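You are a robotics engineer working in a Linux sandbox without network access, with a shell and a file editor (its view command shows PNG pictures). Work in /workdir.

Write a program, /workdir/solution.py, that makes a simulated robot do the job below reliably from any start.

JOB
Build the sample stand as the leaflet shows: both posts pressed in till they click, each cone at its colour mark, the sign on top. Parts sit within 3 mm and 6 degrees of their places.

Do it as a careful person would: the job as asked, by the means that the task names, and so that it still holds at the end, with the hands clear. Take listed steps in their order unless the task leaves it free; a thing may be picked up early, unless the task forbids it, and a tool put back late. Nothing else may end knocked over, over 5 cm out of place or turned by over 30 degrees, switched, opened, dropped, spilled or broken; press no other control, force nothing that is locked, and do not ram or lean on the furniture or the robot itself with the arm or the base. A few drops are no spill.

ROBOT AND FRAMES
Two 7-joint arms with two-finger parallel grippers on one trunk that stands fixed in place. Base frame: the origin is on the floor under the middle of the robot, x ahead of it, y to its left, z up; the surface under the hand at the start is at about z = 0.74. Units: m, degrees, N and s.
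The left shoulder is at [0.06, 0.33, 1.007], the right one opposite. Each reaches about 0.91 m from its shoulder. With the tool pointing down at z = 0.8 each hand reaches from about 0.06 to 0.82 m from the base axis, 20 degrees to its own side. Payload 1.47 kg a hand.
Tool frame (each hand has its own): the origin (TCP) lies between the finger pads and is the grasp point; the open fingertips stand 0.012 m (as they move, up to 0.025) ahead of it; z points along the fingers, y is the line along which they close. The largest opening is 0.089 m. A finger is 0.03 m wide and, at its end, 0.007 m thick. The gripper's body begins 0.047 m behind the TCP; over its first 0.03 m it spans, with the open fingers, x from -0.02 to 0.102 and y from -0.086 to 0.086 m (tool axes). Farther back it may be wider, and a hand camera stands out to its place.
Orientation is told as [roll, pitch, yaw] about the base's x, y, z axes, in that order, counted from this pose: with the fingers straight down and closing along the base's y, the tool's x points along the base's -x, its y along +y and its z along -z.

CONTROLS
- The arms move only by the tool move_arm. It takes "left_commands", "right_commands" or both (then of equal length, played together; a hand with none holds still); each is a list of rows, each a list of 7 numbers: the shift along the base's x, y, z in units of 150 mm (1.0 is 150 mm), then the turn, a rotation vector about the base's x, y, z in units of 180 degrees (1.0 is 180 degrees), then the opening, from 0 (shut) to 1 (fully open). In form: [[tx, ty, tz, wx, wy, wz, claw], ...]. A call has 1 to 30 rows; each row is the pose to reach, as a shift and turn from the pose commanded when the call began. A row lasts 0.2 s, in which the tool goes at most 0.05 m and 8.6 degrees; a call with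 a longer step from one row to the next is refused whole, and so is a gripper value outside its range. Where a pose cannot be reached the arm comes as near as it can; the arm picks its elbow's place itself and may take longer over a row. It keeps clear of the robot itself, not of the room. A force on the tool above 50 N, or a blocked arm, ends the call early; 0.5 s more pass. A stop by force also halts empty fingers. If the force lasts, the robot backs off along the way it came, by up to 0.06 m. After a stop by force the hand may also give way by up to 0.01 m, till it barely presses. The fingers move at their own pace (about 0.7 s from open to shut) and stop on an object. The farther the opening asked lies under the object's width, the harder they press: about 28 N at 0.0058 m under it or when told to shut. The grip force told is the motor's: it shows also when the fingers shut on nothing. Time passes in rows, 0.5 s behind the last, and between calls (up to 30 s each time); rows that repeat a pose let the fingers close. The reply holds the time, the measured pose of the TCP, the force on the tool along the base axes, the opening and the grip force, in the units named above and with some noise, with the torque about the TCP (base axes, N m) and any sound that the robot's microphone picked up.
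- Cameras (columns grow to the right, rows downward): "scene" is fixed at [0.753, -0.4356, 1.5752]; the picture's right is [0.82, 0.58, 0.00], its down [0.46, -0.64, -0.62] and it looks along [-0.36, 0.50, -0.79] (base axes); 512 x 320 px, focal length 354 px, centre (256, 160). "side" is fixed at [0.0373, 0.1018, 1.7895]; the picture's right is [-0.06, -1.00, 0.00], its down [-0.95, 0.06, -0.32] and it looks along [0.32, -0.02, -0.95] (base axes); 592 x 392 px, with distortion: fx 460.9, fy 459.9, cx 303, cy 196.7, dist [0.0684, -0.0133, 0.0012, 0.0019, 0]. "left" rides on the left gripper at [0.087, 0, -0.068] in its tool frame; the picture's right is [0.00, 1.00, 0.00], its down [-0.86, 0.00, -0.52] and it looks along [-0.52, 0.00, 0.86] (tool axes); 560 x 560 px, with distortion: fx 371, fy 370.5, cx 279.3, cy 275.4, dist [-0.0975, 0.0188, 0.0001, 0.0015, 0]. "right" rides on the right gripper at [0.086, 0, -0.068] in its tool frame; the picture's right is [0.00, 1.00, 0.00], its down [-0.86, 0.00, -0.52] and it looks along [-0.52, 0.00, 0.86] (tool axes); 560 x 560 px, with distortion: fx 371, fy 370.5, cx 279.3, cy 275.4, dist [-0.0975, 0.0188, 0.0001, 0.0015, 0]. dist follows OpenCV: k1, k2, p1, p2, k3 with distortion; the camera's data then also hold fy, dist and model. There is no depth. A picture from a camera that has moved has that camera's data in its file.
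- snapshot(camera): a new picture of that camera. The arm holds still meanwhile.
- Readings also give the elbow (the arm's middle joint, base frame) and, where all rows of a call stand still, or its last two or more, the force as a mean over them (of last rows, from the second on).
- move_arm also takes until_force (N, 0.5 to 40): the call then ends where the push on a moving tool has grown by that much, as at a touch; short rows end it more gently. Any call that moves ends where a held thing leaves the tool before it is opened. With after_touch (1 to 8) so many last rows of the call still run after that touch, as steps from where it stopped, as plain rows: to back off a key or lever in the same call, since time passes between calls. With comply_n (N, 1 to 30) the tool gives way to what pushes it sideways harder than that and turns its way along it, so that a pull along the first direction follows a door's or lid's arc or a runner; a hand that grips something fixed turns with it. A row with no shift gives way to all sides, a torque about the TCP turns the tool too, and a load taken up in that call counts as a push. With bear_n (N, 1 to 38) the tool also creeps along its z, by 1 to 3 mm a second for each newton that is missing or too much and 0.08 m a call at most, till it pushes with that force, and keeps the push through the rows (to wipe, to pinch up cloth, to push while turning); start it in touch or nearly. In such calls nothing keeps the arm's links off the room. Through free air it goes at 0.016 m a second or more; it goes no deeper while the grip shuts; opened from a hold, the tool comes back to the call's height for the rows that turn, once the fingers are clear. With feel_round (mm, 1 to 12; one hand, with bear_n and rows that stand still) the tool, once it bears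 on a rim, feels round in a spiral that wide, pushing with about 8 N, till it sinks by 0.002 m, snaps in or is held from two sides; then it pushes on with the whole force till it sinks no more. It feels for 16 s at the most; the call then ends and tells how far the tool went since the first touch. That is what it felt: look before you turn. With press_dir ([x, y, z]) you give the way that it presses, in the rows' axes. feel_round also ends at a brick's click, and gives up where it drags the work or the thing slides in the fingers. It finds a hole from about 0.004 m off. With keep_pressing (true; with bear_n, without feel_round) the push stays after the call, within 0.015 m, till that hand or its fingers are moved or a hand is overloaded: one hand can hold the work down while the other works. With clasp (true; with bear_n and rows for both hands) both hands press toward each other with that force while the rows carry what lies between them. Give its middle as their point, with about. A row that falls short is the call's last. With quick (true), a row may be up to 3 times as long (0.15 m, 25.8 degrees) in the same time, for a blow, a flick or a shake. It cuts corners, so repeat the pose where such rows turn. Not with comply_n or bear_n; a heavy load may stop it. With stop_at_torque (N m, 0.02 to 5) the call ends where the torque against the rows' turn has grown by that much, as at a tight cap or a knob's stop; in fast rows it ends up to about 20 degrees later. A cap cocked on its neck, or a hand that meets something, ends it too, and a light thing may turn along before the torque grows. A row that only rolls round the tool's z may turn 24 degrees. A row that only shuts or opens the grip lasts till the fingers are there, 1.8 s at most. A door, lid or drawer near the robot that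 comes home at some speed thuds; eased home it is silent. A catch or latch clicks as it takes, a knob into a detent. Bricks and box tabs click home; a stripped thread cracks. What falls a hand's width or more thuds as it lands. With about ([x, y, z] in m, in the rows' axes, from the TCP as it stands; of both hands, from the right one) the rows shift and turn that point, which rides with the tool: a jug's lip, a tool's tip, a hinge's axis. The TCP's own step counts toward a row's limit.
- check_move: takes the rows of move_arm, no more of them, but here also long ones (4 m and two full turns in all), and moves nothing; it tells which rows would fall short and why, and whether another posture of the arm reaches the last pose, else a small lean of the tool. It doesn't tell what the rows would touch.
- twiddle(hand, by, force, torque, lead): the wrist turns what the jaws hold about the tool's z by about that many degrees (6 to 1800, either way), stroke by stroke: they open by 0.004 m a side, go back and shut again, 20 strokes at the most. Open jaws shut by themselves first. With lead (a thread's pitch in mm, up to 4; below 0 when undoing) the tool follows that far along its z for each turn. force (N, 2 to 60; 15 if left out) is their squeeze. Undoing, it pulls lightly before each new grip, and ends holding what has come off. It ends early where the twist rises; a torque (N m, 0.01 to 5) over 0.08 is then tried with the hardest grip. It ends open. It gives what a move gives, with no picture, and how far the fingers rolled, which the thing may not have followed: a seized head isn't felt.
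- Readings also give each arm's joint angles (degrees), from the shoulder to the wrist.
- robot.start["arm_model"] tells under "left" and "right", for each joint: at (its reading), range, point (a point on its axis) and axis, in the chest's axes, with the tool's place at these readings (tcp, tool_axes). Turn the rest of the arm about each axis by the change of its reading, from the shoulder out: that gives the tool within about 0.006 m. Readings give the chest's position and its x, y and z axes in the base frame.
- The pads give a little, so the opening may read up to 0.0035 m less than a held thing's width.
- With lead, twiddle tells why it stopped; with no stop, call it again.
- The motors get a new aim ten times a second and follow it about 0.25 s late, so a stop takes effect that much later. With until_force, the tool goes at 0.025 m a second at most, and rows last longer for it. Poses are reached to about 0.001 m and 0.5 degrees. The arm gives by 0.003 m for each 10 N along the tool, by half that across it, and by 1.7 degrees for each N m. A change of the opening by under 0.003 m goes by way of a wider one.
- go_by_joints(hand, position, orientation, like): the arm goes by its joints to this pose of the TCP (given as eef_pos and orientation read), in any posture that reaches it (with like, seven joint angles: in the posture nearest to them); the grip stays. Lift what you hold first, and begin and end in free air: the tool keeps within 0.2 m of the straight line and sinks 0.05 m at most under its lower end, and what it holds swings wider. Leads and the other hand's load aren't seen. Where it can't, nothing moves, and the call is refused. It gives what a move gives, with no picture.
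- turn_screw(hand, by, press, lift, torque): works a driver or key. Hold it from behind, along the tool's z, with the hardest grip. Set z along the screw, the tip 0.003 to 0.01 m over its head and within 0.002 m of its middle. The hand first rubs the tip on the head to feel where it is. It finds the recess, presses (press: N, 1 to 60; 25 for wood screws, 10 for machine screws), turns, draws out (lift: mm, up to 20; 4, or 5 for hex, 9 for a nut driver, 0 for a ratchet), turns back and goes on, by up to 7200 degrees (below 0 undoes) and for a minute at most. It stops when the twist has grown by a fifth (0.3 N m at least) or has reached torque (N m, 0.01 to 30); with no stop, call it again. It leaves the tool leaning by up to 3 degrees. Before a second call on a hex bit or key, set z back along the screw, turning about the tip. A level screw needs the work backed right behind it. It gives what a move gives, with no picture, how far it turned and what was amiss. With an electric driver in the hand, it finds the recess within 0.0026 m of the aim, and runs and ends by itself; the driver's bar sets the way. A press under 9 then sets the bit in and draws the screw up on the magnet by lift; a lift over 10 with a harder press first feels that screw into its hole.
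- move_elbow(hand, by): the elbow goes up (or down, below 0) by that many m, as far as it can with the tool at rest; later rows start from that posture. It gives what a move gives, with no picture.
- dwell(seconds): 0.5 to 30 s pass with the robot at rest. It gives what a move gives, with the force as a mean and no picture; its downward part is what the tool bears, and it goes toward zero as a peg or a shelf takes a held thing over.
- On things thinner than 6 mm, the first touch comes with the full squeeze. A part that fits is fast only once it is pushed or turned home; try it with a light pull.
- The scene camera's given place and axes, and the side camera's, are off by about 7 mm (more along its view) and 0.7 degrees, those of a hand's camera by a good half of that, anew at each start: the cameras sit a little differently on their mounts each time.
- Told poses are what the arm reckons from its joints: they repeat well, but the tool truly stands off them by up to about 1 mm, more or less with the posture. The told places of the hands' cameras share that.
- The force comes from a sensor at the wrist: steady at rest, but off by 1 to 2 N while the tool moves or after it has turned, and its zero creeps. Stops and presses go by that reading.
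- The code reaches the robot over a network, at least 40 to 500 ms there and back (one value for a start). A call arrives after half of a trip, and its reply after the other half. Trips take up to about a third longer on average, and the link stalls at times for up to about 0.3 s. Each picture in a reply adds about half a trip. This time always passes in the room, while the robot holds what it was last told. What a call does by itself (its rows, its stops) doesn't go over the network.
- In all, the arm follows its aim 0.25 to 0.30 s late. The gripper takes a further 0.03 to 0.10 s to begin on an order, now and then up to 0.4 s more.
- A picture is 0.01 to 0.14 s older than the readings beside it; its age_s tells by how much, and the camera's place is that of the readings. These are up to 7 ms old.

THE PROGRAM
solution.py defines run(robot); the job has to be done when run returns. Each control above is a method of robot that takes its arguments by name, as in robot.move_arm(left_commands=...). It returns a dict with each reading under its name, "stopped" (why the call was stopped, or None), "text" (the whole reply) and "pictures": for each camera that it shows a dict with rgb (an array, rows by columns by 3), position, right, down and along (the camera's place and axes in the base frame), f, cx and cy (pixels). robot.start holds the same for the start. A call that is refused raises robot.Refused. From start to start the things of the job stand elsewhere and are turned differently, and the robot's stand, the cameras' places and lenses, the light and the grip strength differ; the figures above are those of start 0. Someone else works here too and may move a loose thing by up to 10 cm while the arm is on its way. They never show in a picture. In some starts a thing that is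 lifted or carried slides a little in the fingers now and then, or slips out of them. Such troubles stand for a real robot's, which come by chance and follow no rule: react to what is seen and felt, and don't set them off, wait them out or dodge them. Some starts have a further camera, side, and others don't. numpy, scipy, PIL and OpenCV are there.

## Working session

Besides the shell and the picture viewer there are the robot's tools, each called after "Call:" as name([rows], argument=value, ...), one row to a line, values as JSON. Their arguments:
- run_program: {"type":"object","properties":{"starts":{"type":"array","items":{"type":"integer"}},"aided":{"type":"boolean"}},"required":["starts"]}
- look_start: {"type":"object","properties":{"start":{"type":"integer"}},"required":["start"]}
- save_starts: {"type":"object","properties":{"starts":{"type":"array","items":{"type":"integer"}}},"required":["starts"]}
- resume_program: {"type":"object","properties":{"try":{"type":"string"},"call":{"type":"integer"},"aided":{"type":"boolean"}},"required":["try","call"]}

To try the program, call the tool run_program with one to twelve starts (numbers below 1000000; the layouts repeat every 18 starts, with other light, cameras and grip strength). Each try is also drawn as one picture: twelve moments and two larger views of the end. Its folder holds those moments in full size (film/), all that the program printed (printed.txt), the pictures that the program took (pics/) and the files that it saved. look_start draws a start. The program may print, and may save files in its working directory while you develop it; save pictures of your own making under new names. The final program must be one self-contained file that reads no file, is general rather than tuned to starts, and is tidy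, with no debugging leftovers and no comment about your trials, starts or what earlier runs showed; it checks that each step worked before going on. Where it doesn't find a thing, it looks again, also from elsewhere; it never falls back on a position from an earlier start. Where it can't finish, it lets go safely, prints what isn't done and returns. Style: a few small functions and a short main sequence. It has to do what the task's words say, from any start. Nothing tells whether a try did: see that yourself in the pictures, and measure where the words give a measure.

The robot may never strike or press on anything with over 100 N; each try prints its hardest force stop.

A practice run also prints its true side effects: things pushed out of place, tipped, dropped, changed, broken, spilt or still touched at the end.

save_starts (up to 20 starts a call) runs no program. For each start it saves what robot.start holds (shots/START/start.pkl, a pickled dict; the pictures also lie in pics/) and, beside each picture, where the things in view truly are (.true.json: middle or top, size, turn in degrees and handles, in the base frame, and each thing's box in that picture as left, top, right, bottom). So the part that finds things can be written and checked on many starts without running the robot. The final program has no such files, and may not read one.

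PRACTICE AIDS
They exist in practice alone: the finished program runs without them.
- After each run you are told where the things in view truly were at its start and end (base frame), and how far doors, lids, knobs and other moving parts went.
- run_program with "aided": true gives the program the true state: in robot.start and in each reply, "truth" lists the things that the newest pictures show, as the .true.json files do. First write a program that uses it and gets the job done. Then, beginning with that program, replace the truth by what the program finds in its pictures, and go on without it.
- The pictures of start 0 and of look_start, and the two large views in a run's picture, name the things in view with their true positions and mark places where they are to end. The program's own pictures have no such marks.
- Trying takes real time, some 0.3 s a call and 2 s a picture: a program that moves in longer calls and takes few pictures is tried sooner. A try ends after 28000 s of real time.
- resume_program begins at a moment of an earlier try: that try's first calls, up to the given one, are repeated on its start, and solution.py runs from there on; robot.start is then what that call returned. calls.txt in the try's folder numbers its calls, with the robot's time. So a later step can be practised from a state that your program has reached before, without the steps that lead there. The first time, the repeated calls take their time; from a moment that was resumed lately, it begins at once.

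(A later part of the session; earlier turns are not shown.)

Call:
run_program(starts=[26,27,28,29,30,31,32,33])

```text
start 26: the program ran to its end; ended at 822 s after 279 calls; force stops 0; side effects: none; picture: runs/024_start26/film.png
truly, at the start (base frame, m): white hole plate middle [0.29, 0.11, 0.768], turned -90.0 degrees; red sample cone middle [0.478, -0.326, 0.802], turned 117.0 degrees; cream sample cone middle [0.385, -0.22, 0.802], turned -90.0 degrees; green sample cone middle [0.567, -0.23, 0.802], turned 143.0 degrees; header sign middle [0.304, -0.193, 0.778], turned -95.0 degrees; wooden post middle [0.405, 0.16, 0.835], turned -90.0 degrees; wooden post middle [0.495, 0.16, 0.835], turned -90.0 degrees; slate stand base middle [0.435, -0.03, 0.762], turned -90.0 degrees; sample kit board middle [0.405, -0.03, 0.754], turned -90.0 degrees; stand leaflet middle [0.755, -0.109, 0.873], turned -92.0 degrees
truly, at the end (base frame, m): white hole plate middle [0.435, -0.031, 0.821], turned -90.0 degrees; red sample cone middle [0.435, 0.031, 0.822], turned -47.0 degrees; cream sample cone middle [0.364, -0.045, 0.785], turned -120.0 degrees; green sample cone middle [0.567, -0.23, 0.802], turned 143.0 degrees; header sign middle [0.304, -0.193, 0.778], turned -95.0 degrees; wooden post middle [0.435, 0.078, 0.84], turned -100.0 degrees; wooden post middle [0.435, -0.138, 0.84], turned 29.0 degrees; blue tape gun middle [0.399, 0.579, 0.769], turned 10.0 degrees; address label middle [0.58, 0.715, 0.815], turned -90.0 degrees
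DROP post 1 0.88; post 1: it slipped out of the fingers
post 1: it slipped out of the fingers
MISS post 1; DROP hole plate 0.86; hole plate: it slipped out of the fingers
DROP cone 2 0.76; cone 2: it slipped out of the fingers
Stopped: the cone 2 is nowhere to be seen. Not in place: cone 2, cone 3, sign
calls 279 pictures 82 clock 821.7 cpu 316

start 27: the program ran to its end; ended at 296 s after 116 calls; force stops 0; side effects: none; picture: runs/024_start27/film.png
truly, at the start (base frame, m): white hole plate middle [0.29, 0.06, 0.768], turned -90.0 degrees; red sample cone middle [0.5, -0.456, 0.761], turned -163.0 degrees; cream sample cone middle [0.344, -0.283, 0.802], turned -71.0 degrees; green sample cone middle [0.546, -0.264, 0.802], turned -121.0 degrees; header sign middle [0.29, -0.23, 0.778], turned -90.0 degrees; wooden post middle [0.405, 0.11, 0.835], turned -90.0 degrees; wooden post middle [0.495, 0.11, 0.835], turned -90.0 degrees; slate stand base middle [0.435, -0.08, 0.762], turned -90.0 degrees; sample kit board middle [0.405, -0.08, 0.754], turned -90.0 degrees; stand leaflet middle [0.733, -0.07, 0.873], turned -95.0 degrees
truly, at the end (base frame, m): white hole plate middle [0.29, 0.06, 0.768], turned -90.0 degrees; red sample cone middle [0.5, -0.456, 0.761], turned -163.0 degrees; cream sample cone middle [0.344, -0.283, 0.802], turned -71.0 degrees; green sample cone middle [0.546, -0.264, 0.802], turned -121.0 degrees; header sign middle [0.29, -0.23, 0.778], turned -90.0 degrees; wooden post middle [0.333, 0.021, 0.762], turned 0.0 degrees; wooden post middle [0.435, -0.188, 0.84], turned -121.0 degrees; blue tape gun middle [0.399, 0.529, 0.769], turned 10.0 degrees; address label middle [0.58, 0.665, 0.815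], turned -90.0 degrees
DROP post 2 0.72; post 2: it slipped out of the fingers
post 2: no grip takes it to its place
post 2: no grip takes it to its place
post 2: no grip takes it to its place
post 2: no grip takes it to its place
post 2: no grip takes it to its place
post 2: no grip takes it to its place
post 2: no grip takes it to its place
post 2: no grip takes it to its place
Stopped: the post 2 could not be put in its place. Not in place: post 2, hole plate, cone 1, cone 2, cone 3, sign
calls 116 pictures 43 clock 296.2 cpu 61

start 28: the program ran to its end; ended at 764 s after 368 calls; force stops 0; side effects: none; picture: runs/024_start28/film.png
truly, at the start (base frame, m): white hole plate middle [0.29, 0.11, 0.768], turned -90.0 degrees; red sample cone middle [0.477, -0.328, 0.802], turned 6.0 degrees; cream sample cone middle [0.365, -0.256, 0.802], turned 95.0 degrees; green sample cone middle [0.563, -0.263, 0.802], turned 35.0 degrees; header sign middle [0.29, -0.18, 0.778], turned -90.0 degrees; wooden post middle [0.405, 0.16, 0.835], turned -90.0 degrees; wooden post middle [0.495, 0.16, 0.835], turned -90.0 degrees; slate stand base middle [0.435, -0.03, 0.762], turned -90.0 degrees; sample kit board middle [0.405, -0.03, 0.754], turned -90.0 degrees; stand leaflet middle [0.731, -0.081, 0.873], turned -85.0 degrees
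truly, at the end (base frame, m): white hole plate middle [0.434, -0.03, 0.821], turned -90.0 degrees; red sample cone middle [0.434, 0.032, 0.822], turned -135.0 degrees; cream sample cone middle [0.435, -0.032, 0.822], turned 126.0 degrees; green sample cone middle [0.435, -0.092, 0.822], turned 10.0 degrees; header sign middle [0.435, -0.029, 0.933], turned -90.0 degrees; wooden post middle [0.435, 0.078, 0.84], turned -112.0 degrees; wooden post middle [0.435, -0.138, 0.84], turned -120.0 degrees; blue tape gun middle [0.399, 0.579, 0.769], turned 10.0 degrees
DROP post 2 0.55; post 2: it slipped out of the fingers
DROP hole plate 0.94; hole plate: it slipped out of the fingers
DROP cone 1 0.44; cone 1: it slipped out of the fingers
DROP cone 3 0.86; cone 3: it slipped out of the fingers
DROP sign 0.82; sign: it slipped out of the fingers
The stand is built.
calls 368 pictures 102 clock 764.0 cpu 107

start 29: the program ran to its end; ended at 527 s after 228 calls; force stops 0; side effects: none; picture: runs/024_start29/film.png
truly, at the start (base frame, m): white hole plate middle [0.29, 0.11, 0.768], turned -90.0 degrees; red sample cone middle [0.471, -0.332, 0.802], turned -54.0 degrees; cream sample cone middle [0.385, -0.22, 0.802], turned -90.0 degrees; green sample cone middle [0.568, -0.25, 0.802], turned 80.0 degrees; header sign middle [0.311, -0.161, 0.778], turned -91.0 degrees; wooden post middle [0.405, 0.16, 0.835], turned -90.0 degrees; wooden post middle [0.495, 0.16, 0.835], turned -90.0 degrees; slate stand base middle [0.435, -0.03, 0.762], turned -90.0 degrees; sample kit board middle [0.405, -0.03, 0.754], turned -90.0 degrees; stand leaflet middle [0.754, -0.015, 0.873], turned -93.0 degrees
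truly, at the end (base frame, m): white hole plate middle [0.435, -0.03, 0.821], turned -90.0 degrees; red sample cone middle [0.434, 0.032, 0.822], turned 136.0 degrees; cream sample cone middle [0.434, -0.03, 0.822], turned -75.0 degrees; green sample cone middle [0.435, -0.092, 0.822], turned 151.0 degrees; header sign middle [0.311, -0.158, 0.778], turned -91.0 degrees; wooden post middle [0.435, 0.078, 0.84], turned -107.0 degrees; wooden post middle [0.435, -0.138, 0.84], turned -125.0 degrees; blue tape gun middle [0.399, 0.579, 0.769], turned 10.0 degrees
MISS post 1; MISS hole plate; DROP cone 3 0.86; cone 3: it slipped out of the fingers
sign: it slipped out of the fingers
Stopped: the arm did not get where it was sent. Not in place: sign
calls 228 pictures 63 clock 526.8 cpu 85

start 30: the program ran to its end; ended at 676 s after 354 calls; force stops 0; side effects: none; picture: runs/024_start30/film.png
truly, at the start (base frame, m): white hole plate middle [0.29, 0.06, 0.768], turned -90.0 degrees; red sample cone middle [0.426, -0.409, 0.79], turned 103.0 degrees; cream sample cone middle [0.346, -0.284, 0.802], turned -169.0 degrees; green sample cone middle [0.511, -0.345, 0.802], turned -132.0 degrees; header sign middle [0.29, -0.23, 0.778], turned -90.0 degrees; wooden post middle [0.405, 0.11, 0.835], turned -90.0 degrees; wooden post middle [0.495, 0.11, 0.835], turned -90.0 degrees; slate stand base middle [0.435, -0.08, 0.762], turned -90.0 degrees; sample kit board middle [0.405, -0.08, 0.754], turned -90.0 degrees; stand leaflet middle [0.718, -0.197, 0.873], turned -82.0 degrees
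truly, at the end (base frame, m): white hole plate middle [0.436, -0.079, 0.821], turned -90.0 degrees; red sample cone middle [0.435, -0.018, 0.822], turned -55.0 degrees; cream sample cone middle [0.435, -0.08, 0.822], turned -137.0 degrees; green sample cone middle [0.435, -0.141, 0.822], turned 165.0 degrees; header sign middle [0.435, -0.08, 0.933], turned -90.0 degrees; wooden post middle [0.435, 0.028, 0.84], turned -105.0 degrees; wooden post middle [0.435, -0.188, 0.84], turned -131.0 degrees; blue tape gun middle [0.399, 0.529, 0.769], turned 10.0 degrees
MISS post 2; DROP hole plate 0.69; hole plate: it slipped out of the fingers
MISS hole plate; DROP cone 3 0.56; cone 3: it slipped out of the fingers
cone 3: the fingers met something on their way
cone 3: the fingers met something on their way
The stand is built.
calls 354 pictures 90 clock 676.4 cpu 87

start 31: the program ran to its end; ended at 934 s after 434 calls; force stops 0; side effects: none; picture: runs/024_start31/film.png
truly, at the start (base frame, m): white hole plate middle [0.34, 0.11, 0.768], turned -90.0 degrees; red sample cone middle [0.478, -0.376, 0.79], turned 76.0 degrees; cream sample cone middle [0.398, -0.28, 0.802], turned -104.0 degrees; green sample cone middle [0.616, -0.253, 0.802], turned -45.0 degrees; header sign middle [0.34, -0.18, 0.778], turned -90.0 degrees; wooden post middle [0.455, 0.16, 0.835], turned -90.0 degrees; wooden post middle [0.545, 0.16, 0.835], turned -90.0 degrees; blue tape gun middle [0.449, 0.579, 0.769], turned 10.0 degrees; address label middle [0.63, 0.715, 0.815], turned -90.0 degrees; slate stand base middle [0.485, -0.03, 0.762], turned -90.0 degrees; sample kit board middle [0.455, -0.03, 0.754], turned -90.0 degrees; label feeder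 middle [0.656, 0.715, 0.777], turned -90.0 degrees; order carton right bottom flap middle [0.345, 0.86, 0.744], turned to -0.0 degrees (shut 90.0, open 0.0); order carton right wall middle [0.43, 0.86, 0.744], turned to 2.0 degrees (shut 90.0, open 0.0)
truly, at the end (base frame, m): white hole plate middle [0.485, -0.031, 0.821], turned -90.0 degrees; red sample cone middle [0.486, 0.032, 0.822], turned 95.0 degrees; cream sample cone middle [0.485, -0.029, 0.822], turned -84.0 degrees; green sample cone middle [0.383, -0.241, 0.773], turned -7.0 degrees; header sign middle [0.34, -0.18, 0.778], turned -90.0 degrees; wooden post middle [0.485, 0.078, 0.84], turned -85.0 degrees; wooden post middle [0.485, -0.138, 0.84], turned 70.0 degrees; blue tape gun middle [0.449, 0.579, 0.769], turned 10.0 degrees
truly, parts that move: order carton right bottom flap turns from 90 (shut) to 0 (open) degrees: -0 at the start, -0 to -0 on the way, -0 at the end; order carton right wall turns from 90 (shut) to 0 (open) degrees: 2 at the start, 2 to 2 on the way, 2 at the end
DROP post 1 0.52; post 1: it slipped out of the fingers
DROP hole plate 0.92; hole plate: it slipped out of the fingers
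DROP cone 1 0.31; cone 1: it slipped out of the fingers
DROP cone 2 0.25; cone 2: it slipped out of the fingers
DROP cone 3 0.93; cone 3: it slipped out of the fingers
cone 3: the fingers met something on their way
cone 3: the fingers met something on their way
cone 3: the fingers met something on their way
cone 3: the fingers met something on their way
cone 3: the fingers met something on their way
cone 3: the fingers met something on their way
cone 3: the fingers met something on their way
cone 3: the fingers met something on their way
Stopped: the cone 3 could not be put in its place. Not in place: cone 3, sign
calls 434 pictures 120 clock 934.1 cpu 149

start 32: the program ran to its end; ended at 793 s after 396 calls; force stops 0; side effects: none; picture: runs/024_start32/film.png
truly, at the start (base frame, m): white hole plate middle [0.29, 0.16, 0.768], turned -90.0 degrees; red sample cone middle [0.486, -0.366, 0.761], turned 121.0 degrees; cream sample cone middle [0.385, -0.17, 0.802], turned -90.0 degrees; green sample cone middle [0.57, -0.216, 0.802], turned -10.0 degrees; header sign middle [0.29, -0.13, 0.778], turned -90.0 degrees; wooden post middle [0.405, 0.21, 0.835], turned -90.0 degrees; wooden post middle [0.495, 0.21, 0.835], turned -90.0 degrees; slate stand base middle [0.435, 0.02, 0.762], turned -90.0 degrees; sample kit board middle [0.405, 0.02, 0.754], turned -90.0 degrees; stand leaflet middle [0.758, 0.088, 0.873], turned -87.0 degrees
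truly, at the end (base frame, m): white hole plate middle [0.435, 0.02, 0.821], turned -90.0 degrees; red sample cone middle [0.434, 0.081, 0.822], turned 95.0 degrees; cream sample cone middle [0.434, 0.019, 0.822], turned -72.0 degrees; green sample cone middle [0.435, -0.041, 0.822], turned -121.0 degrees; header sign middle [0.435, 0.021, 0.933], turned -90.0 degrees; wooden post middle [0.435, 0.128, 0.84], turned -101.0 degrees; wooden post middle [0.435, -0.088, 0.84], turned -4.0 degrees; blue tape gun middle [0.399, 0.629, 0.769], turned 10.0 degrees
DROP post 1 0.37; post 1: it slipped out of the fingers
MISS hole plate; cone 3: it is no longer where it was
DROP cone 3 0.29; cone 3: it slipped out of the fingers
DROP sign 0.62; sign: it slipped out of the fingers
The stand is built.
calls 396 pictures 106 clock 793.4 cpu 113

start 33: the program ran to its end; ended at 1318 s after 403 calls; force stops 0; side effects: none; picture: runs/024_start33/film.png
truly, at the start (base frame, m): white hole plate middle [0.29, 0.16, 0.768], turned -90.0 degrees; red sample cone middle [0.445, -0.245, 0.802], turned -90.0 degrees; cream sample cone middle [0.385, -0.17, 0.802], turned -90.0 degrees; green sample cone middle [0.568, -0.169, 0.802], turned -56.0 degrees; header sign middle [0.29, -0.13, 0.778], turned -90.0 degrees; wooden post middle [0.405, 0.21, 0.835], turned -90.0 degrees; wooden post middle [0.495, 0.21, 0.835], turned -90.0 degrees; slate stand base middle [0.435, 0.02, 0.762], turned -90.0 degrees; sample kit board middle [0.405, 0.02, 0.754], turned -90.0 degrees; stand leaflet middle [0.758, 0.114, 0.873], turned -86.0 degrees; blue tape gun middle [0.399, 0.629, 0.769], turned 10.0 degrees
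truly, at the end (base frame, m): white hole plate middle [0.436, 0.019, 0.821], turned -90.0 degrees; red sample cone middle [0.436, 0.081, 0.822], turned 85.0 degrees; cream sample cone middle [0.435, 0.018, 0.822], turned -19.0 degrees; green sample cone middle [0.436, -0.042, 0.822], turned -66.0 degrees; header sign middle [0.396, 0.02, 0.798], turned -90.0 degrees; wooden post middle [0.435, 0.128, 0.84], turned -89.0 degrees; wooden post middle [0.435, -0.088, 0.84], turned 110.0 degrees; blue tape gun middle [0.399, 0.629, 0.769], turned 10.0 degrees
DROP post 1 0.45; post 1: it slipped out of the fingers
hole plate: it slipped out of the fingers
DROP hole plate 0.54; hole plate: it slipped out of the fingers
hole plate: the fingers met something on their way
DROP cone 2 0.64; cone 2: it slipped out of the fingers
DROP sign 0.45; sign: it slipped out of the fingers
sign: it slipped out of the fingers
Stopped: the sign is nowhere to be seen. Not in place: sign
calls 403 pictures 118 clock 1317.4 cpu 571
```

```bash
cd /workdir && ls && wc -l src/*.py && cat mk.sh && cat lg.sh && cat res.py && cat drop.py
```

```text
__pycache__
calsets.pkl
drop.py
dv.py
e1.py
e2.py
e3.py
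e4.py
e5.py
ed.py
extra.py
held.pkl
lg.sh
lib0.py
m4.pkl
mk.sh
mont.py
mounts.pkl
pics
res.py
runs
shots
solution.py
src
src_008
src_012
src_014
src_024
start0
t1.py
t10.py
t11.py
t12.py
t13.py
t14.py
t15.py
t16.py
t17.py
t18.py
t19.py
t2.py
t20.py
t21.py
t22.py
t23.py
t24.py
t25.py
t26.py
t27.py
t28.py
t29.py
t3.py
t30.py
t31.py
t32.py
t33.py
t34.py
t35.py
t36.py
t37.py
t38.py
t39.py
t4.py
t40.py
t41.py
t42.py
t43.py
t44.py
t5.py
t6.py
t7.py
t8.py
t9.py
tab.py
tl.py
v
  235 src/a_geometry.py
  259 src/b_vision.py
  142 src/c_arm.py
  244 src/d_cell.py
  288 src/e_task.py
   73 src/z_dev.py
 1241 total
#!/bin/bash
cd /workdir
if [ "$1" = final ]; then cat src/[a-y]_*.py > solution.py; else cat src/[a-y]_*.py src/z_dev.py $1 > solution.py; fi
python -m py_compile solution.py && wc -l solution.py
#!/bin/bash
# lg.sh RUN [from call] [to call] [all]: key lines of a run's log
awk -v a=${2:-0} -v b=${3:-99999} '{c=substr($1,2)+0; if (c>=a && c<=b) print}' /workdir/runs/$1*/log.txt | { if [ -z "$4" ]; then grep -v "^\[[^]]*\]   [lr] [0-9]* .*w 0\.[0-9]*$\|  picture\|accept -> .* (0\."; else cat; fi; } | grep -v "tint\|mark_of" | sed 's/ [0-9]*s cpu[0-9]*\]/]/; s/stopped in row/STOP/; s/ tilt0.0//; s/{.until_force.: \([0-9]*\)}/uf\1/' | cut -c1-${W:-175}
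"""res.py RUN CALL [extra code]: dev build that resumes with the knowledge the run had at its first picture after CALL"""
import re,subprocess
from dv import *
run,call=sys.argv[1],int(sys.argv[2]); log=open(glob.glob(f'runs/{run}*/log.txt')[0]).read()
pics=[(int(c),int(n)) for c,n in re.findall(r'^\[(\d+) .*picture (\d+)',log,re.M)]
n=next((n for c,n in pics if c>call),pics[-1][1]); R=pickle.load(open(glob.glob(f'runs/{run}*/rec.pkl')[0],'rb')); r=R[n-1]
tints=[float(x) for x in re.findall(r'calibrate ->.*\n.*tint -> (\S+)\n.*tint -> (\S+)\n.*tint -> (\S+)',log) for x in x]
if not tints: old=open(glob.glob(f'runs/{run}*/solution.py')[0]).read(); S=eval(re.search(r'^_S = (.*)$',old,re.M)[1]); tints=S['tints']; mounts=S['mounts']
else: mounts={x['side']:x['mount'].round(7).tolist() for x in R if not np.allclose(x['mount'],np.eye(4))}
S=dict(known=[(a,T.round(7).tolist(),bool(s)) for a,T,s in r['known']],mounts=mounts,tints=tints)
open('extra.py','w').write(f'''
_S = {S!r}
_ri = _Robot.__init__
def _ri2(s, r):
    _ri(s, r); fake = dict(right=(1, 0, 0), down=(0, 1, 0), along=(0, 0, 1), position=(0, 0, 0))
    s.start = {{**r.start, "pictures": dict(left=fake, right=fake)}}
_Robot.__init__ = _ri2
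def survey(cell):
    for k, arm in enumerate(cell.arms):
        arm.mount, arm.mark_tints = np.array(_S["mounts"][arm.side]), _S["tints"][3 * k:3 * k + 3]
        arm.claw = min(1, arm.opening / FULL_OPENING)
    for name, T, seated in _S["known"]:
        for t in [cell.base, cell.leaflet, *cell.parts]:
            if t.name == name: t.pose, t.seated, t.clicked = np.array(T), seated, seated
    _after(cell)
def _after(cell): pass
_mount = mount
def mount(cell, part):
    if not part.seated: _mount(cell, part)
'''+'\n'.join(sys.argv[3:])+'\n')
subprocess.run(['./mk.sh','extra.py']); print('picture',n,[(a,s) for a,T,s in r['known'] if s])

# ---- practice only: lets parts fall during the carry
import os as _os
_rng = np.random.default_rng(list(_os.urandom(8))); _dropped = set(); _DROP = {"post": 0.4, "hole": 0.7, "cone": 0.55, "sign": 0.9}
_commands = Arm.commands; _fit_in = fit_in; _travel = travel
def fit_in(cell, arm, part, tool):
    if part.name not in _dropped:
        _dropped.add(part.name); _st["drop"] = _rng.uniform(0.2, 1.0) if _rng.random() < _DROP[part.name[:4]] else None
    return _fit_in(cell, arm, part, tool)
_move = Arm.move
def _move2(s, *w):
    f = _st.pop("drop", None)
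    if f is not None and s.part:
        tools = (s.way(w) + [w[-1]] * 2); k = min(int(f * (len(tools) - 2)), 21); tools = (tools + [w[-1]] * 3)[:k + 4]
        rows = s.commands(tools)[f"{s.side}_commands"]
        for r in rows[max(0, k - 1):k + 2]: r[6] = min(1, (s.opening + 0.02) / FULL_OPENING)
        L("DROP", s.part.name, round(f, 2), fm(tools[k] @ s.grip.held)); print("DROP", s.part.name, round(f, 2), end="; ")
        s.read(s.robot.move_arm(**{f"{s.side}_commands": rows})); s.play([s.tool])
    return _move(s, *w)
Arm.move = _move2
_insert = insert; _missed = set()
def insert(arm, part, goal):
    if part.name not in _missed and part.kind is not CONES and _rng.random() < 0.15:
        a = _rng.uniform(0, 6.3); d = 0.0024 * np.array([np.cos(a), np.sin(a), 0]); L("MISS", d); print("MISS", part.name, end="; ")
        arm.move(pose(d) @ arm.tool)
    _missed.add(part.name)
    return _insert(arm, part, goal)
```

```bash
cd /workdir && cat src/a_geometry.py src/b_vision.py
```

```text
"""Builds the sample stand: posts into the base, then the hole plate, the cones and the sign.

Every part is found by fitting its known shape to the edges in the hand cameras' pictures.
Poses are 4 x 4 matrices; lengths are in m and angles in degrees.
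"""
from collections import namedtuple
from copy import copy
from functools import lru_cache
from itertools import cycle, product

import cv2
import numpy as np
from scipy.optimize import least_squares
from scipy.spatial.transform import Rotation

inv, norm = np.linalg.inv, np.linalg.norm

TABLE = 0.740
BOARD = TABLE + 0.012
FULL_OPENING = 0.0888


class Trouble(Exception):
    """A step that did not work out."""


# ---------------------------------------------------------------- poses

def pose(shift=(0, 0, 0), turn=(0, 0, 0)):
    """A pose from a shift and a rotation vector."""
    result = np.eye(4)
    result[:3, :3] = cv2.Rodrigues(np.radians(np.asarray(turn, float)))[0]
    result[:3, 3] = shift
    return result


def yawed(angle):
    return pose(turn=(0, 0, angle))


def turn_of(frame):
    return Rotation.from_matrix(frame[:3, :3]).as_rotvec(degrees=True)


def apply(frame, points):
    return np.asarray(points) @ frame[:3, :3].T + frame[:3, 3]


def nudged(frame, step):
    """The frame shifted by step[:3] and turned about its origin by step[3:], in the outer axes."""
    result = pose(turn=step[3:]) @ frame
    result[:3, 3] = frame[:3, 3] + step[:3]
    return result


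def raised(frame, height):
    return pose((0, 0, height)) @ frame


def backed(tool, distance):
    return tool @ pose((0, 0, -distance))


def apart(frame, other):
    return norm((frame - other)[:3, 3])


def unit(vectors):
    return vectors / np.maximum(norm(vectors, axis=-1, keepdims=True), 1e-12)


def lean_of(direction):
    """The shortest turn from straight up to this direction, as a rotation vector."""
    return unit(np.cross((0, 0, 1), direction)) * np.degrees(np.arccos(np.clip(direction[2], -1, 1)))


def levelled(frame):
    """The frame set upright if it is nearly so."""
    lean = lean_of(frame[:3, 2])
    return nudged(frame, np.r_[0, 0, 0, -lean]) if norm(lean) < 3 else frame


def grid(reach, count, axes=np.eye(3)[:2]):
    return np.array(list(product(np.linspace(-reach, reach, count), repeat=len(axes)))) @ axes


DOWN = pose(turn=(0, 180, 0))


# ---------------------------------------------------------------- shapes

def rectangle(x, y, z):
    return np.array([(x[0], y[0], z), (x[1], y[0], z), (x[1], y[1], z), (x[0], y[1], z)], float)


def circle(radius, z, x=0.0, sides=32):
    angles = np.linspace(0, 2 * np.pi, sides, endpoint=False)
    return np.c_[x + radius * np.cos(angles), radius * np.sin(angles), np.full(sides, z)]


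def block(length, width, low, high):
    return [rectangle((-length / 2, length / 2), (-width / 2, width / 2), z) for z in (low, high)]


class Shape:
    """Convex solids, each a stack of level polygons; outlines that lie on their top faces; strokes that always show."""

    def __init__(self, solids, outlines=(), strokes=(), spacing=0.002):
        self.planes, lines, up = [], [], np.array([0, 0, 1.0])
        for rings in solids:
            count = len(rings[0])
            sides = [unit(np.cross(np.roll(low, -1, 0) - low, high - low)) for low, high in zip(rings, rings[1:])]
            normals = np.vstack([*sides, -up, up])
            self.planes.append((normals, (np.vstack(rings) @ normals.T).max(0)))
            faces = [np.tile(-up, (count, 1)), *sides, np.tile(up, (count, 1))]
            for k, ring in enumerate(rings):
                lines += zip(ring, np.roll(ring, -1, 0), faces[k], faces[k + 1], [k in (0, len(sides))] * count)
            for low, high, side in zip(rings, rings[1:], sides):
                lines += zip(low, high, side, np.roll(side, 1, 0), [count == 4] * count)
        for ring in outlines:
            lines += [(a, b, up, up, True) for a, b in zip(ring, np.roll(ring, -1, 0))]
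        for stroke in strokes:
            lines += [(a, b, up, -up, True) for a, b in zip(stroke, stroke[1:])]
        samples = []
        for a, b, *faces in lines:
            count = max(1, round(norm(b - a) / spacing))
            samples += [(a + (b - a) * (k + 0.5) / count, b - a, *faces) for k in range(count)]
        self.points, tangents, *faces, self.sharp = map(np.array, zip(*samples))
        self.tangents = unit(tangents)
        self.faces = [(normals, np.sum(normals * self.points, 1)) for normals in faces]
        self.long_axis = np.ptp(self.points, axis=0).argmax()
        self.lengthwise = abs(self.tangents[:, self.long_axis]) > 0.99
        cores = [np.linspace(rings[0].mean(0), rings[-1].mean(0), 7)[1:-1] for rings in solids]
        self.cloud = np.vstack([self.points[np.unique(np.rint(self.points / 0.006), axis=0, return_index=True)[1]], *cores])

    def distance(self, points):
        """How far the points lie outside the shape, at least; below zero inside."""
        return np.min([(points @ normals.T - offsets).max(-1) for normals, offsets in self.planes], 0)

    def hides(self, points, eye, margin=-0.0004):
        """Which of the points the shape hides from the eye."""
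        hidden = np.zeros(len(points), bool)
        for normals, offsets in self.planes:
            rate = (eye - points) @ normals.T + 1e-12
            crossing = (offsets + margin - points @ normals.T) / rate
            hidden |= np.where(rate < 0, crossing, 0).max(1) < np.where(rate > 0, crossing, 1).min(1)
        return hidden

    def edges(self, eye, count):
        """The numbers of about so many points on the edges that the eye sees."""
        front_a, front_b = (normals @ eye > offsets for normals, offsets in self.faces)
        shown = np.flatnonzero((front_a != front_b) | (front_a & self.sharp))
        shown = shown[::max(1, len(shown) // count)]
        return shown[~self.hides(self.points[shown], eye)] if len(self.planes) > 1 else shown


Body = namedtuple("Body", "shape pose")


def lowest(body):
    return apply(body.pose, body.shape.cloud)[:, 2].min()


def clearance(body, others, enough=0.03):
    """About how far a body is from the nearest of the others; below zero where they overlap."""
    own, least = apply(body.pose, body.shape.cloud), enough
    for other in others:
        theirs = apply(other.pose, other.shape.cloud)
        for points, solid, corners in ((own, other, theirs), (theirs, body, own)):
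            near = points[np.all((points > corners.min(0) - enough) & (points < corners.max(0) + enough), 1)]
            least = solid.shape.distance(apply(inv(solid.pose), near)).min(initial=least)
    return least


def post_solids(x=0.0, z=0.0):
    """Peg, collar, shaft and pin, from their radii and heights."""
    return [[circle(radius, z + height, x, 24) for radius, height in profile] for profile in (
        ((0.0048, -0.0815), (0.006, -0.0785), (0.006, -0.0675)),
        ((0.011, -0.0675), (0.011, -0.0225)),
        ((0.0065, -0.0225), (0.0065, 0.0655), (0.0053, 0.0675)),
        ((0.0037, 0.0675), (0.0037, 0.0785), (0.0025, 0.0815)))]


POST_PLACES, CONE_PLACES = (0.108, -0.108), (-0.062, 0, 0.062)  # along the base
POST_LEVEL, PLATE_LEVEL, CONE_LEVEL, SIGN_LEVEL = 0.0775, 0.059, 0.060, 0.171  # over the middle of the base
SLAB = block(0.256, 0.080, -0.01, 0.01)
MARKS = [rectangle((x - 0.0195, x + 0.0195), (-0.036, -0.026), 0.01) for x in CONE_PLACES]
BASE = Shape([SLAB], MARKS + [circle(0.0063, 0.01, x) for x in POST_PLACES])
POST = Shape(post_solids())
HOLES = [circle(0.023, 0.004, x) for x in CONE_PLACES]
PLATE = Shape([block(0.248, 0.058, -0.004, 0.004)], HOLES + [circle(0.007, 0.004, x) for x in POST_PLACES])
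FRAME = [SLAB] + [solid for x in POST_PLACES for solid in post_solids(x, POST_LEVEL)[1:]]
BASE_WITH_POSTS = Shape(FRAME, MARKS)
BASE_WITH_PLATE = Shape(FRAME + [block(0.248, 0.058, PLATE_LEVEL - 0.004, PLATE_LEVEL + 0.004)],
                        MARKS + [hole + (0, 0, PLATE_LEVEL) for hole in HOLES])
CONE = Shape([(circle(0.0163, -0.05, sides=64), circle(0.0275, 0.05, sides=64))], [circle(0.0263, 0.05, sides=64)])
SIGN = Shape([block(0.248, 0.022, -0.026, -0.014), block(0.180, 0.0043, -0.014, 0.026)],
             [circle(0.004, -0.014, x, 16) for x in POST_PLACES])
LEAFLET = Shape([(rectangle((-0.21, 0.21), (-0.0965, 0.0965), -0.1325), rectangle((-0.21, 0.21), (0.064, 0.066), 0.1325))],
                spacing=0.005)


FINGERTIPS = Shape([], strokes=[np.array(stroke) * (1, side, 1) for side in (1, -1) for stroke in (  # as the camera sees them open
    [(-0.0146, 0.0444, -0.012), (-0.0146, 0.0444, 0.008)], [(-0.012, 0.0444, 0.0103), (0.012, 0.0444, 0.0103)],
    [(0.0136, 0.0464, 0.0115), (0.0136, 0.0514, 0.0115)], [(0.0136, 0.0528, 0.0105), (0.0136, 0.0528, 0.002)])], spacing=0.0007)


def finger_length(opening):
    """How far the fingertips stand ahead of the TCP; they move ahead as they close."""
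    return np.sqrt(0.055 ** 2 - (opening / 2 - 0.009) ** 2) - 0.030


def finger_solids(opening):
    """The fingers and their links, in the tool's axes."""
    tip, knuckle = finger_length(opening), -0.034 - 0.38 * opening
    finger = (tip - 0.04, 0.015), (tip - 0.009, 0.0135), (tip, 0.007)  # where along it a finger is how thick
    links = (knuckle - 0.02, 0.056 - opening / 2), (knuckle, 0.056 - 0.13 * opening), (tip - 0.036, 0.02)
    return [[rectangle((-0.015, 0.015), sorted((side * opening / 2, side * (opening / 2 + thickness))), z) for z, thickness in profile]
            for side in (-1, 1) for profile in (finger, links)]


@lru_cache(maxsize=None)
def hand_shape(millimetres):
    """The fingers at this opening, with the gripper's body, the camera and the wrist."""
    body = [rectangle(x, (-0.053, 0.053), z) for x, z in (((-0.04, 0.04), -0.19), ((-0.021, 0.031), -0.047))]
    fittings = [[rectangle(x, (-0.02, 0.02), z) for z in levels]
                for x, levels in (((0.02, 0.11), (-0.12, -0.06)), ((-0.058, 0), (-0.12, -0.078)))]
    wrist = [circle(0.07, z, sides=12) for z in (-0.32, -0.185)]
    return Shape(finger_solids(millimetres / 1000) + [body, *fittings, wrist], spacing=0.004)


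def hand(tool, opening):
    return Body(hand_shape(round(opening * 1000)), tool)


# ---------------------------------------------------------------- seeing

Sighting = namedtuple("Sighting", "pose share views")  # share of the edges borne out; how many whole views they make
UNMOVED = (0.0015, 0.0015, 0.0007, 0.2, 0.2, 0.5)  # how far a pose may be off: shift and turn
RESTING = (0.006, 0.006, 0.004, 1, 1, 3)
FALLEN = (0.006, 0.006, 0.006, 5, 5, 5)


class Picture:
    """A hand camera's picture, with the camera's pose and the hand's own outline."""

    def __init__(self, data, tool, opening, mount):
        self.rgb = cv2.GaussianBlur(np.asarray(data["rgb"], np.float32), (0, 0), 0.8)
        self.focal = np.array([data["f"], data.get("fy", data["f"])])
        self.centre = np.array([data["cx"], data["cy"]])
        self.lens = data.get("dist", np.zeros(5))
        self.tool, self.camera = tool, tool @ mount
        self.fingers = Body(Shape(finger_solids(opening), spacing=0.05), tool)
        self.maps = {}

    def project(self, points):
        """Pixels of points that are given in the camera's axes."""
        depth = np.maximum(points[..., 2], 1e-3)
        x, y = points[..., 0] / depth, points[..., 1] / depth
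        k1, k2, p1, p2, _ = self.lens
        r2 = np.minimum(x * x + y * y, 2)
        radial = 1 + r2 * (k1 + k2 * r2)
        bent = np.stack([x * radial + 2 * p1 * x * y + p2 * (r2 + 2 * x * x),
                         y * radial + 2 * p2 * x * y + p1 * (r2 + 2 * y * y)], -1)
        return bent * self.focal + self.centre

    def pixels(self, points):
        return self.project(apply(inv(self.camera), points))

    def shows(self, points, screens=()):
        """Which points lie in the picture and not behind the fingers or one of the screening bodies."""
        pixels = self.pixels(points)
        shown = np.all((pixels > 3) & (pixels < np.array(self.rgb.shape[1::-1]) - 4), 1)
        for body, margin in [(self.fingers, 0.002)] + [(screen, 0.0005) for screen in screens]:
            own = inv(body.pose)
            shown[shown] = ~body.shape.hides(apply(own, points[shown]), apply(own, self.camera[:3, 3]), margin)
        return shown

    def colours(self, pixels):
        places = np.float32(pixels).reshape(len(pixels), -1, 2)
        found = cv2.remap(self.rgb, places, None, cv2.INTER_LINEAR, borderMode=cv2.BORDER_REPLICATE)
        return found.reshape(*pixels.shape[:-1], 3)

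    def outline(self, shape, frame, count=400):
        """The numbers of a shape's edge points that face the camera, their pixels and the edges' normals there."""
        seen = inv(self.camera) @ frame
        shown = shape.edges(inv(seen)[:3, 3], count)
        pixels = self.project(apply(seen, shape.points[shown]))
        along = unit(self.project(apply(seen, shape.points[shown] + 1e-4 * shape.tangents[shown])) - pixels)
        return shown, pixels, along[:, ::-1] * (1, -1)

    def nearness(self, blur):
        """For 8 directions, how near each pixel is to an edge across that direction, less the clutter around."""
        if blur not in self.maps:
            tone = 60 * np.sqrt(self.rgb + 10)
            dx, dy = cv2.Sobel(tone, -1, 1, 0), cv2.Sobel(tone, -1, 0, 1)
            edges = cv2.Canny(np.int16(dx), np.int16(dy), 40, 80, L2gradient=True) > 0
            doubled = np.sum((dx + 1j * dy) ** 2, 2)
            maps = []
            for k in range(8):
                aligned = edges & (abs(np.angle(doubled * np.exp(-1j * k * np.pi / 4))) < 0.65)
                near = np.exp(-(cv2.distanceTransform(np.uint8(~aligned), cv2.DIST_L2, 3) / blur) ** 2)
                maps.append(np.pad(near - 0.6 * cv2.blur(near, (51, 51)), 1))
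            self.maps[blur] = np.array(maps)
        return self.maps[blur]

    def scores(self, shape, frame, shifts, blur):
        """For each shift of the frame, how well the shape's edges lie on the picture's, and the share in view."""
        maps = self.nearness(blur)
        shown, _, normals = self.outline(shape, frame, 100)
        if not len(shown):
            return np.zeros((2, len(shifts)))
        some = np.linspace(0, len(shown) - 1, 80).astype(int)
        directions = np.rint(np.arctan2(normals[some, 1], normals[some, 0]) * 8 / np.pi).astype(int) % 8
        seen = apply(inv(self.camera) @ frame, shape.points[shown[some]]) + (shifts @ self.camera[:3, :3])[:, None]
        pixels = np.rint(self.project(seen) + 1).astype(int).clip(0, np.array(maps.shape[:0:-1]) - 1)
        found = maps[directions, pixels[..., 1], pixels[..., 0]]
        return found.mean(1), (found != 0).mean(1)

    def match(self, shape, frame, reach, screens=()):
        """For each edge point in view: its number, the picture's clearest edge within reach, its normal and strength."""
        outline = self.outline(shape, frame)
        in_view = self.shows(apply(frame, shape.points[outline[0]]), screens)
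        shown, pixels, normals = (column[in_view] for column in outline)
        if not len(shown):
            return shown, pixels, normals, np.zeros(0)
        offsets = np.arange(-reach - 1.5, reach + 1.6, 0.5)
        lines = pixels[:, None] + offsets[:, None] * normals[:, None]
        along = normals[:, None, ::-1] * (1, -1)
        strips = np.array([self.colours(lines + k * along) for k in (-1, 0, 1)])
        left, middle, right = strips / (2 * np.sqrt(strips.mean((0, 2), keepdims=True) + 10))
        profile = (left + middle + right) / 3
        slope = norm(profile[:, 2:] - profile[:, :-2], axis=2)
        skew = norm(right - left, axis=2)[:, 2:-2] / 2
        before, peak, after = slope[:, :-2], slope[:, 1:-1], slope[:, 2:]
        clear = (peak >= before) & (peak > after) & (peak > 0.12) & (skew < 0.5 * peak)
        worth = clear * np.sqrt(peak) * np.exp(-(offsets[2:-2] / reach) ** 2)
        best = (np.arange(len(shown)), worth.argmax(1))
        fine = 0.25 * (before - after)[best] / np.minimum((before - 2 * peak + after)[best], -1e-6)
        found = pixels + (offsets[2:-2][best[1]] + fine.clip(-0.25, 0.25))[:, None] * normals
        return shown, found, normals, clear[best] * np.minimum(1, peak[best] / 0.4)


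def align(pictures, shape, frame, spread, screens, pivot, reaches):
    """Moves the shape onto the pictures' edges; gives its pose, and which edge points show and are borne out."""
    spread, unknown, own = np.asarray(spread, float), np.zeros(6), inv(pivot) @ frame

    def moved(guess):
        return pivot @ pose(*np.split(guess * spread, 2)) @ own

    def misfit(guess):
        return np.concatenate([np.sum((picture.pixels(apply(moved(guess), shape.points[shown])) - found) * normals, 1)
                               for picture, (shown, found, normals, _) in zip(pictures, matches)])

    for reach in reaches:
        matches = [picture.match(shape, moved(unknown), reach, screens) for picture in pictures]
        strength = np.concatenate([match[3] for match in matches])
        weight = strength * min(1, 50 * len(pictures) / (strength.sum() + 1))  # neighbouring points err together
        for _ in range(3):
            errors = misfit(unknown)
            slopes = np.transpose([(misfit(unknown + step) - errors) / 1e-3 for step in 1e-3 * np.eye(6)])
            weighted = slopes.T * weight / (1 + (errors / (0.25 * reach)) ** 2) ** 2
            unknown -= np.linalg.solve(weighted @ slopes + np.eye(6), weighted @ errors + unknown)
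    return moved(unknown), np.concatenate([match[0] for match in matches]), strength * (abs(misfit(unknown)) < 1.2)


def fit(pictures, shape, frame, spread=RESTING, screens=(), pivot=None):
    """The shape's best pose very near this frame; the spread of its shift and turn is given in the pivot's axes."""
    pivot = pose(frame[:3, 3]) if pivot is None else pivot
    frame, shown, borne = align(pictures, shape, frame, spread, screens, pivot, (6, 4, 3, 2, 2))
    if len(pictures) > 1:  # each picture may be off by a little of its own
        singly = [align([picture], shape, frame, [0.0002] * 3 + [0.01] * 3, screens, pivot, (3, 2))[1:] for picture in pictures]
        shown, borne = map(np.concatenate, zip(*singly))
    lengthwise = shape.lengthwise[shown]
    share = np.sqrt(np.prod([(borne[edges].sum() + 3) / (edges.sum() + 5) for edges in (lengthwise, ~lengthwise)]))
    return Sighting(frame, share, len(shown) / np.mean([len(picture.outline(shape, frame)[0]) + 1 for picture in pictures]))


def search(pictures, shape, frames, shifts, blur, keep):
    """The few best and unlike poses, with their scores, that the frames give with these shifts."""
    ranked, best = [], []
    for frame in frames:
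        score, in_view = np.sum([picture.scores(shape, frame, shifts, blur) for picture in pictures], 0)
        score /= np.sqrt(np.maximum(in_view, 0.7))
        ranked.append((score.max(), pose(shifts[score.argmax()]) @ frame))
    for score, frame in sorted(ranked, key=lambda entry: -entry[0]):
        if len(best) < keep and all(apart(frame, other) > 0.012 or norm(frame - other) > 0.4 for _, other in best):
            best.append((score, frame))
    return best


def sweep(pictures, shape, rests, levels, screens, keep):
    """Rough poses of a shape that rests anywhere in view, in one of these ways and at about one of these levels."""
    cells = np.array(list(product(np.arange(0.2, 0.85, 0.08), np.arange(-0.64, 0.65, 0.08), levels)))
    cells = [cell for cell in cells if any(norm(cell - picture.camera[:3, 3]) < 0.6
                                           and picture.shows(cell + grid(0.04, 2), screens).any() for picture in pictures)]
    rough = search(pictures, shape, [pose(cell) @ rest for cell in cells for rest in rests], grid(0.036, 10), 6, 2 * keep)
    return [frame for _, frame in rough if any(picture.shows(frame[None, :3, 3], screens).any() for picture in pictures)][:keep]


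def find_standing(pictures, shape, rests, screens):
    """Sightings of a shape that stands anywhere on the table or on the board."""
    shifts = np.vstack([grid(0.008, 7) + (0, 0, height) for height in (-0.008, 0.004)])
    likely = [search(pictures, shape, [nudged(frame, (0, 0, 0, 0, 0, turn)) for turn in np.arange(-4.5, 5, 1.5)], shifts, 2.5, 1)[0]
              for frame in sweep(pictures, shape, rests, [TABLE + 0.008], screens, 40)]
    return [fit(pictures, shape, frame, RESTING, screens) for _, frame in sorted(likely, key=lambda entry: -entry[0])[:8]]


def settle(pictures, shape, frame, eye):
    """From a pose that looks about right from the eye, climbs to the score and pose that suit all the pictures best."""
    ray = unit(frame[:3, 3] - eye)
    for step, blur in ((12, 6), (8, 4), (4, 3), (2, 2.5)):
        shifts = (np.linspace(-3, 3, 13)[:, None, None] * ray + grid(0.6, 3)).reshape(-1, 3) * step / 1000
        length = frame[:3, shape.long_axis]
        for axis in (unit(np.cross(length, ray)), length, 0.3 * ray):
            frames = [nudged(frame, np.r_[0, 0, 0, k * step * axis]) for k in (0, -1, 1, -2, 2)]
            score, frame = search(pictures, shape, frames, shifts, blur, 1)[0]
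    return score, frame


def find_fallen(pictures, shape, rests, screens):
    """Sightings of a shape that lies anywhere, also aslant or on other things."""
    likely = [settle(pictures, shape, frame, picture.camera[:3, 3]) for picture in pictures[-2:]
              for frame in sweep([picture], shape, rests, TABLE + np.arange(0.01, 0.18, 0.04), screens, 12)]
    return [fit(pictures, shape, frame, FALLEN, screens) for _, frame in sorted(likely, key=lambda entry: -entry[0])[:8]]


def track(pictures, shape, frame, screens=(), spread=UNMOVED):
    """The shape's best pose within about a centimetre and a few degrees of this frame."""
    frames = [nudged(frame, (0, 0, 0, 0, 0, turn)) for turn in (0, -2, 2, -4, 4)]
    _, nearby = search(pictures, shape, frames, grid(0.012, 17), 3, 1)[0]
    here, there = fit(pictures, shape, frame, spread, screens), fit(pictures, shape, nearby, RESTING, screens)
    return there if there.share > here.share + 0.05 else here


def track_held(picture, shape, frame, rock):
    """The best pose near this frame of a shape between the pads, where it may have slid, swung or rocked by so much."""
    tool, sideways, twist = picture.tool, 0.0005 + rock * 0.0003, 0.4 + rock / 2
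    spread = (0.004, sideways, 0.004, twist, 3, twist)
    swung = [tool @ pose(turn=(tilt, swing, 0)) @ inv(tool) @ frame
             for tilt in np.arange(-rock, rock + 1, 2.5) for swing in range(-30, 31, 2)]
    slid = search([picture], shape, swung, grid(0.021, 15, tool[:3, ::2].T[:2]), 8, 5)
    here = fit([picture], shape, frame, (0.0015, sideways, 0.001, 0.5, 1, 0.5), pivot=tool)
    others = []
    for start in [frame] + [start for _, start in slid]:
        for reaches in ((24, 16, 12, 8), (12, 8)):
            start = align([picture], shape, start, spread, (), tool, reaches)[0]
        others.append(fit([picture], shape, start, spread, pivot=tool))
    return max(here, *others, key=lambda other: other.share - 5 * apart(other.pose, frame) - 0.05 * (other is not here))


def find_fingertips(pictures):
    """Where the open fingertips seem to be in the first picture; in the mean of all, they alone stay sharp."""
    mean = copy(pictures[0])
    mean.rgb, mean.maps = np.mean([picture.rgb for picture in pictures], 0), {}
    mean.fingers = Body(FINGERTIPS, mean.tool)
    _, frame = search([mean], FINGERTIPS, [mean.tool], grid(0.015, 21, np.eye(3)), 4, 1)[0]
    for _ in range(3):
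        frame, share, views = fit([mean], FINGERTIPS, frame, (0.004, 0.004, 0.004, 1, 1, 1))
    return Sighting(frame, share, views)


def calibrate(pictures, sightings):
    """From the fingertips and sightings of the base from several sides: the camera's offset, and the base's pose."""
    spread = np.array([[0.005] * 3 + [0.5] * 3, [0.02, 0.02, 0.002, 0.1, 0.1, 3]] + [[0.0005] * 3 + [0.05] * 3] * len(pictures))
    start = raised(levelled(sightings[0].pose), BOARD + 0.01 - sightings[0].pose[2, 3])
    points = [BASE.cloud[picture.shows(apply(sighting.pose, BASE.cloud))][::8] for picture, sighting in zip(pictures, sightings)]
    seen = [picture.pixels(apply(sighting.pose, some)) for picture, sighting, some in zip(pictures, sightings, points)]
    first, tips = pictures[0], find_fingertips(pictures)

    def misfit(guess):
        offset, base, *slips = guess.reshape(-1, 6) * spread
        back = inv(pose(offset[:3], offset[3:]))
        errors = [picture.project(apply(back @ inv(nudged(picture.camera, slip)) @ nudged(start, base), some)) - pixels
                  for picture, slip, some, pixels in zip(pictures, slips, points, seen)]
        if tips.share > 0.75:
            errors.append(first.project(apply(back @ inv(first.camera) @ first.tool, FINGERTIPS.cloud))
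                          - first.pixels(apply(tips.pose, FINGERTIPS.cloud)))
        return np.r_[guess, np.concatenate(errors).ravel()]

    offset, base, *_ = least_squares(misfit, np.zeros(spread.size), loss="soft_l1", f_scale=2).x.reshape(-1, 6) * spread
    return pose(offset[:3], offset[3:]), nudged(start, base)


def tint(pictures, points, normals, screens=()):
    """The hue of a surface, from green (below zero) to red; None if too little of it faces the cameras."""
    colours = []
    for picture in pictures:
        facing = np.sum(unit(picture.camera[:3, 3] - points) * normals, 1) > 0.15
        shown = points[facing & picture.shows(points, screens)]
        colours += list(picture.colours(picture.pixels(shown))) if len(shown) else []
    return np.median([np.log((red + 5) / (green + 5)) for red, green, _ in colours]) if len(colours) >= 10 else None
```

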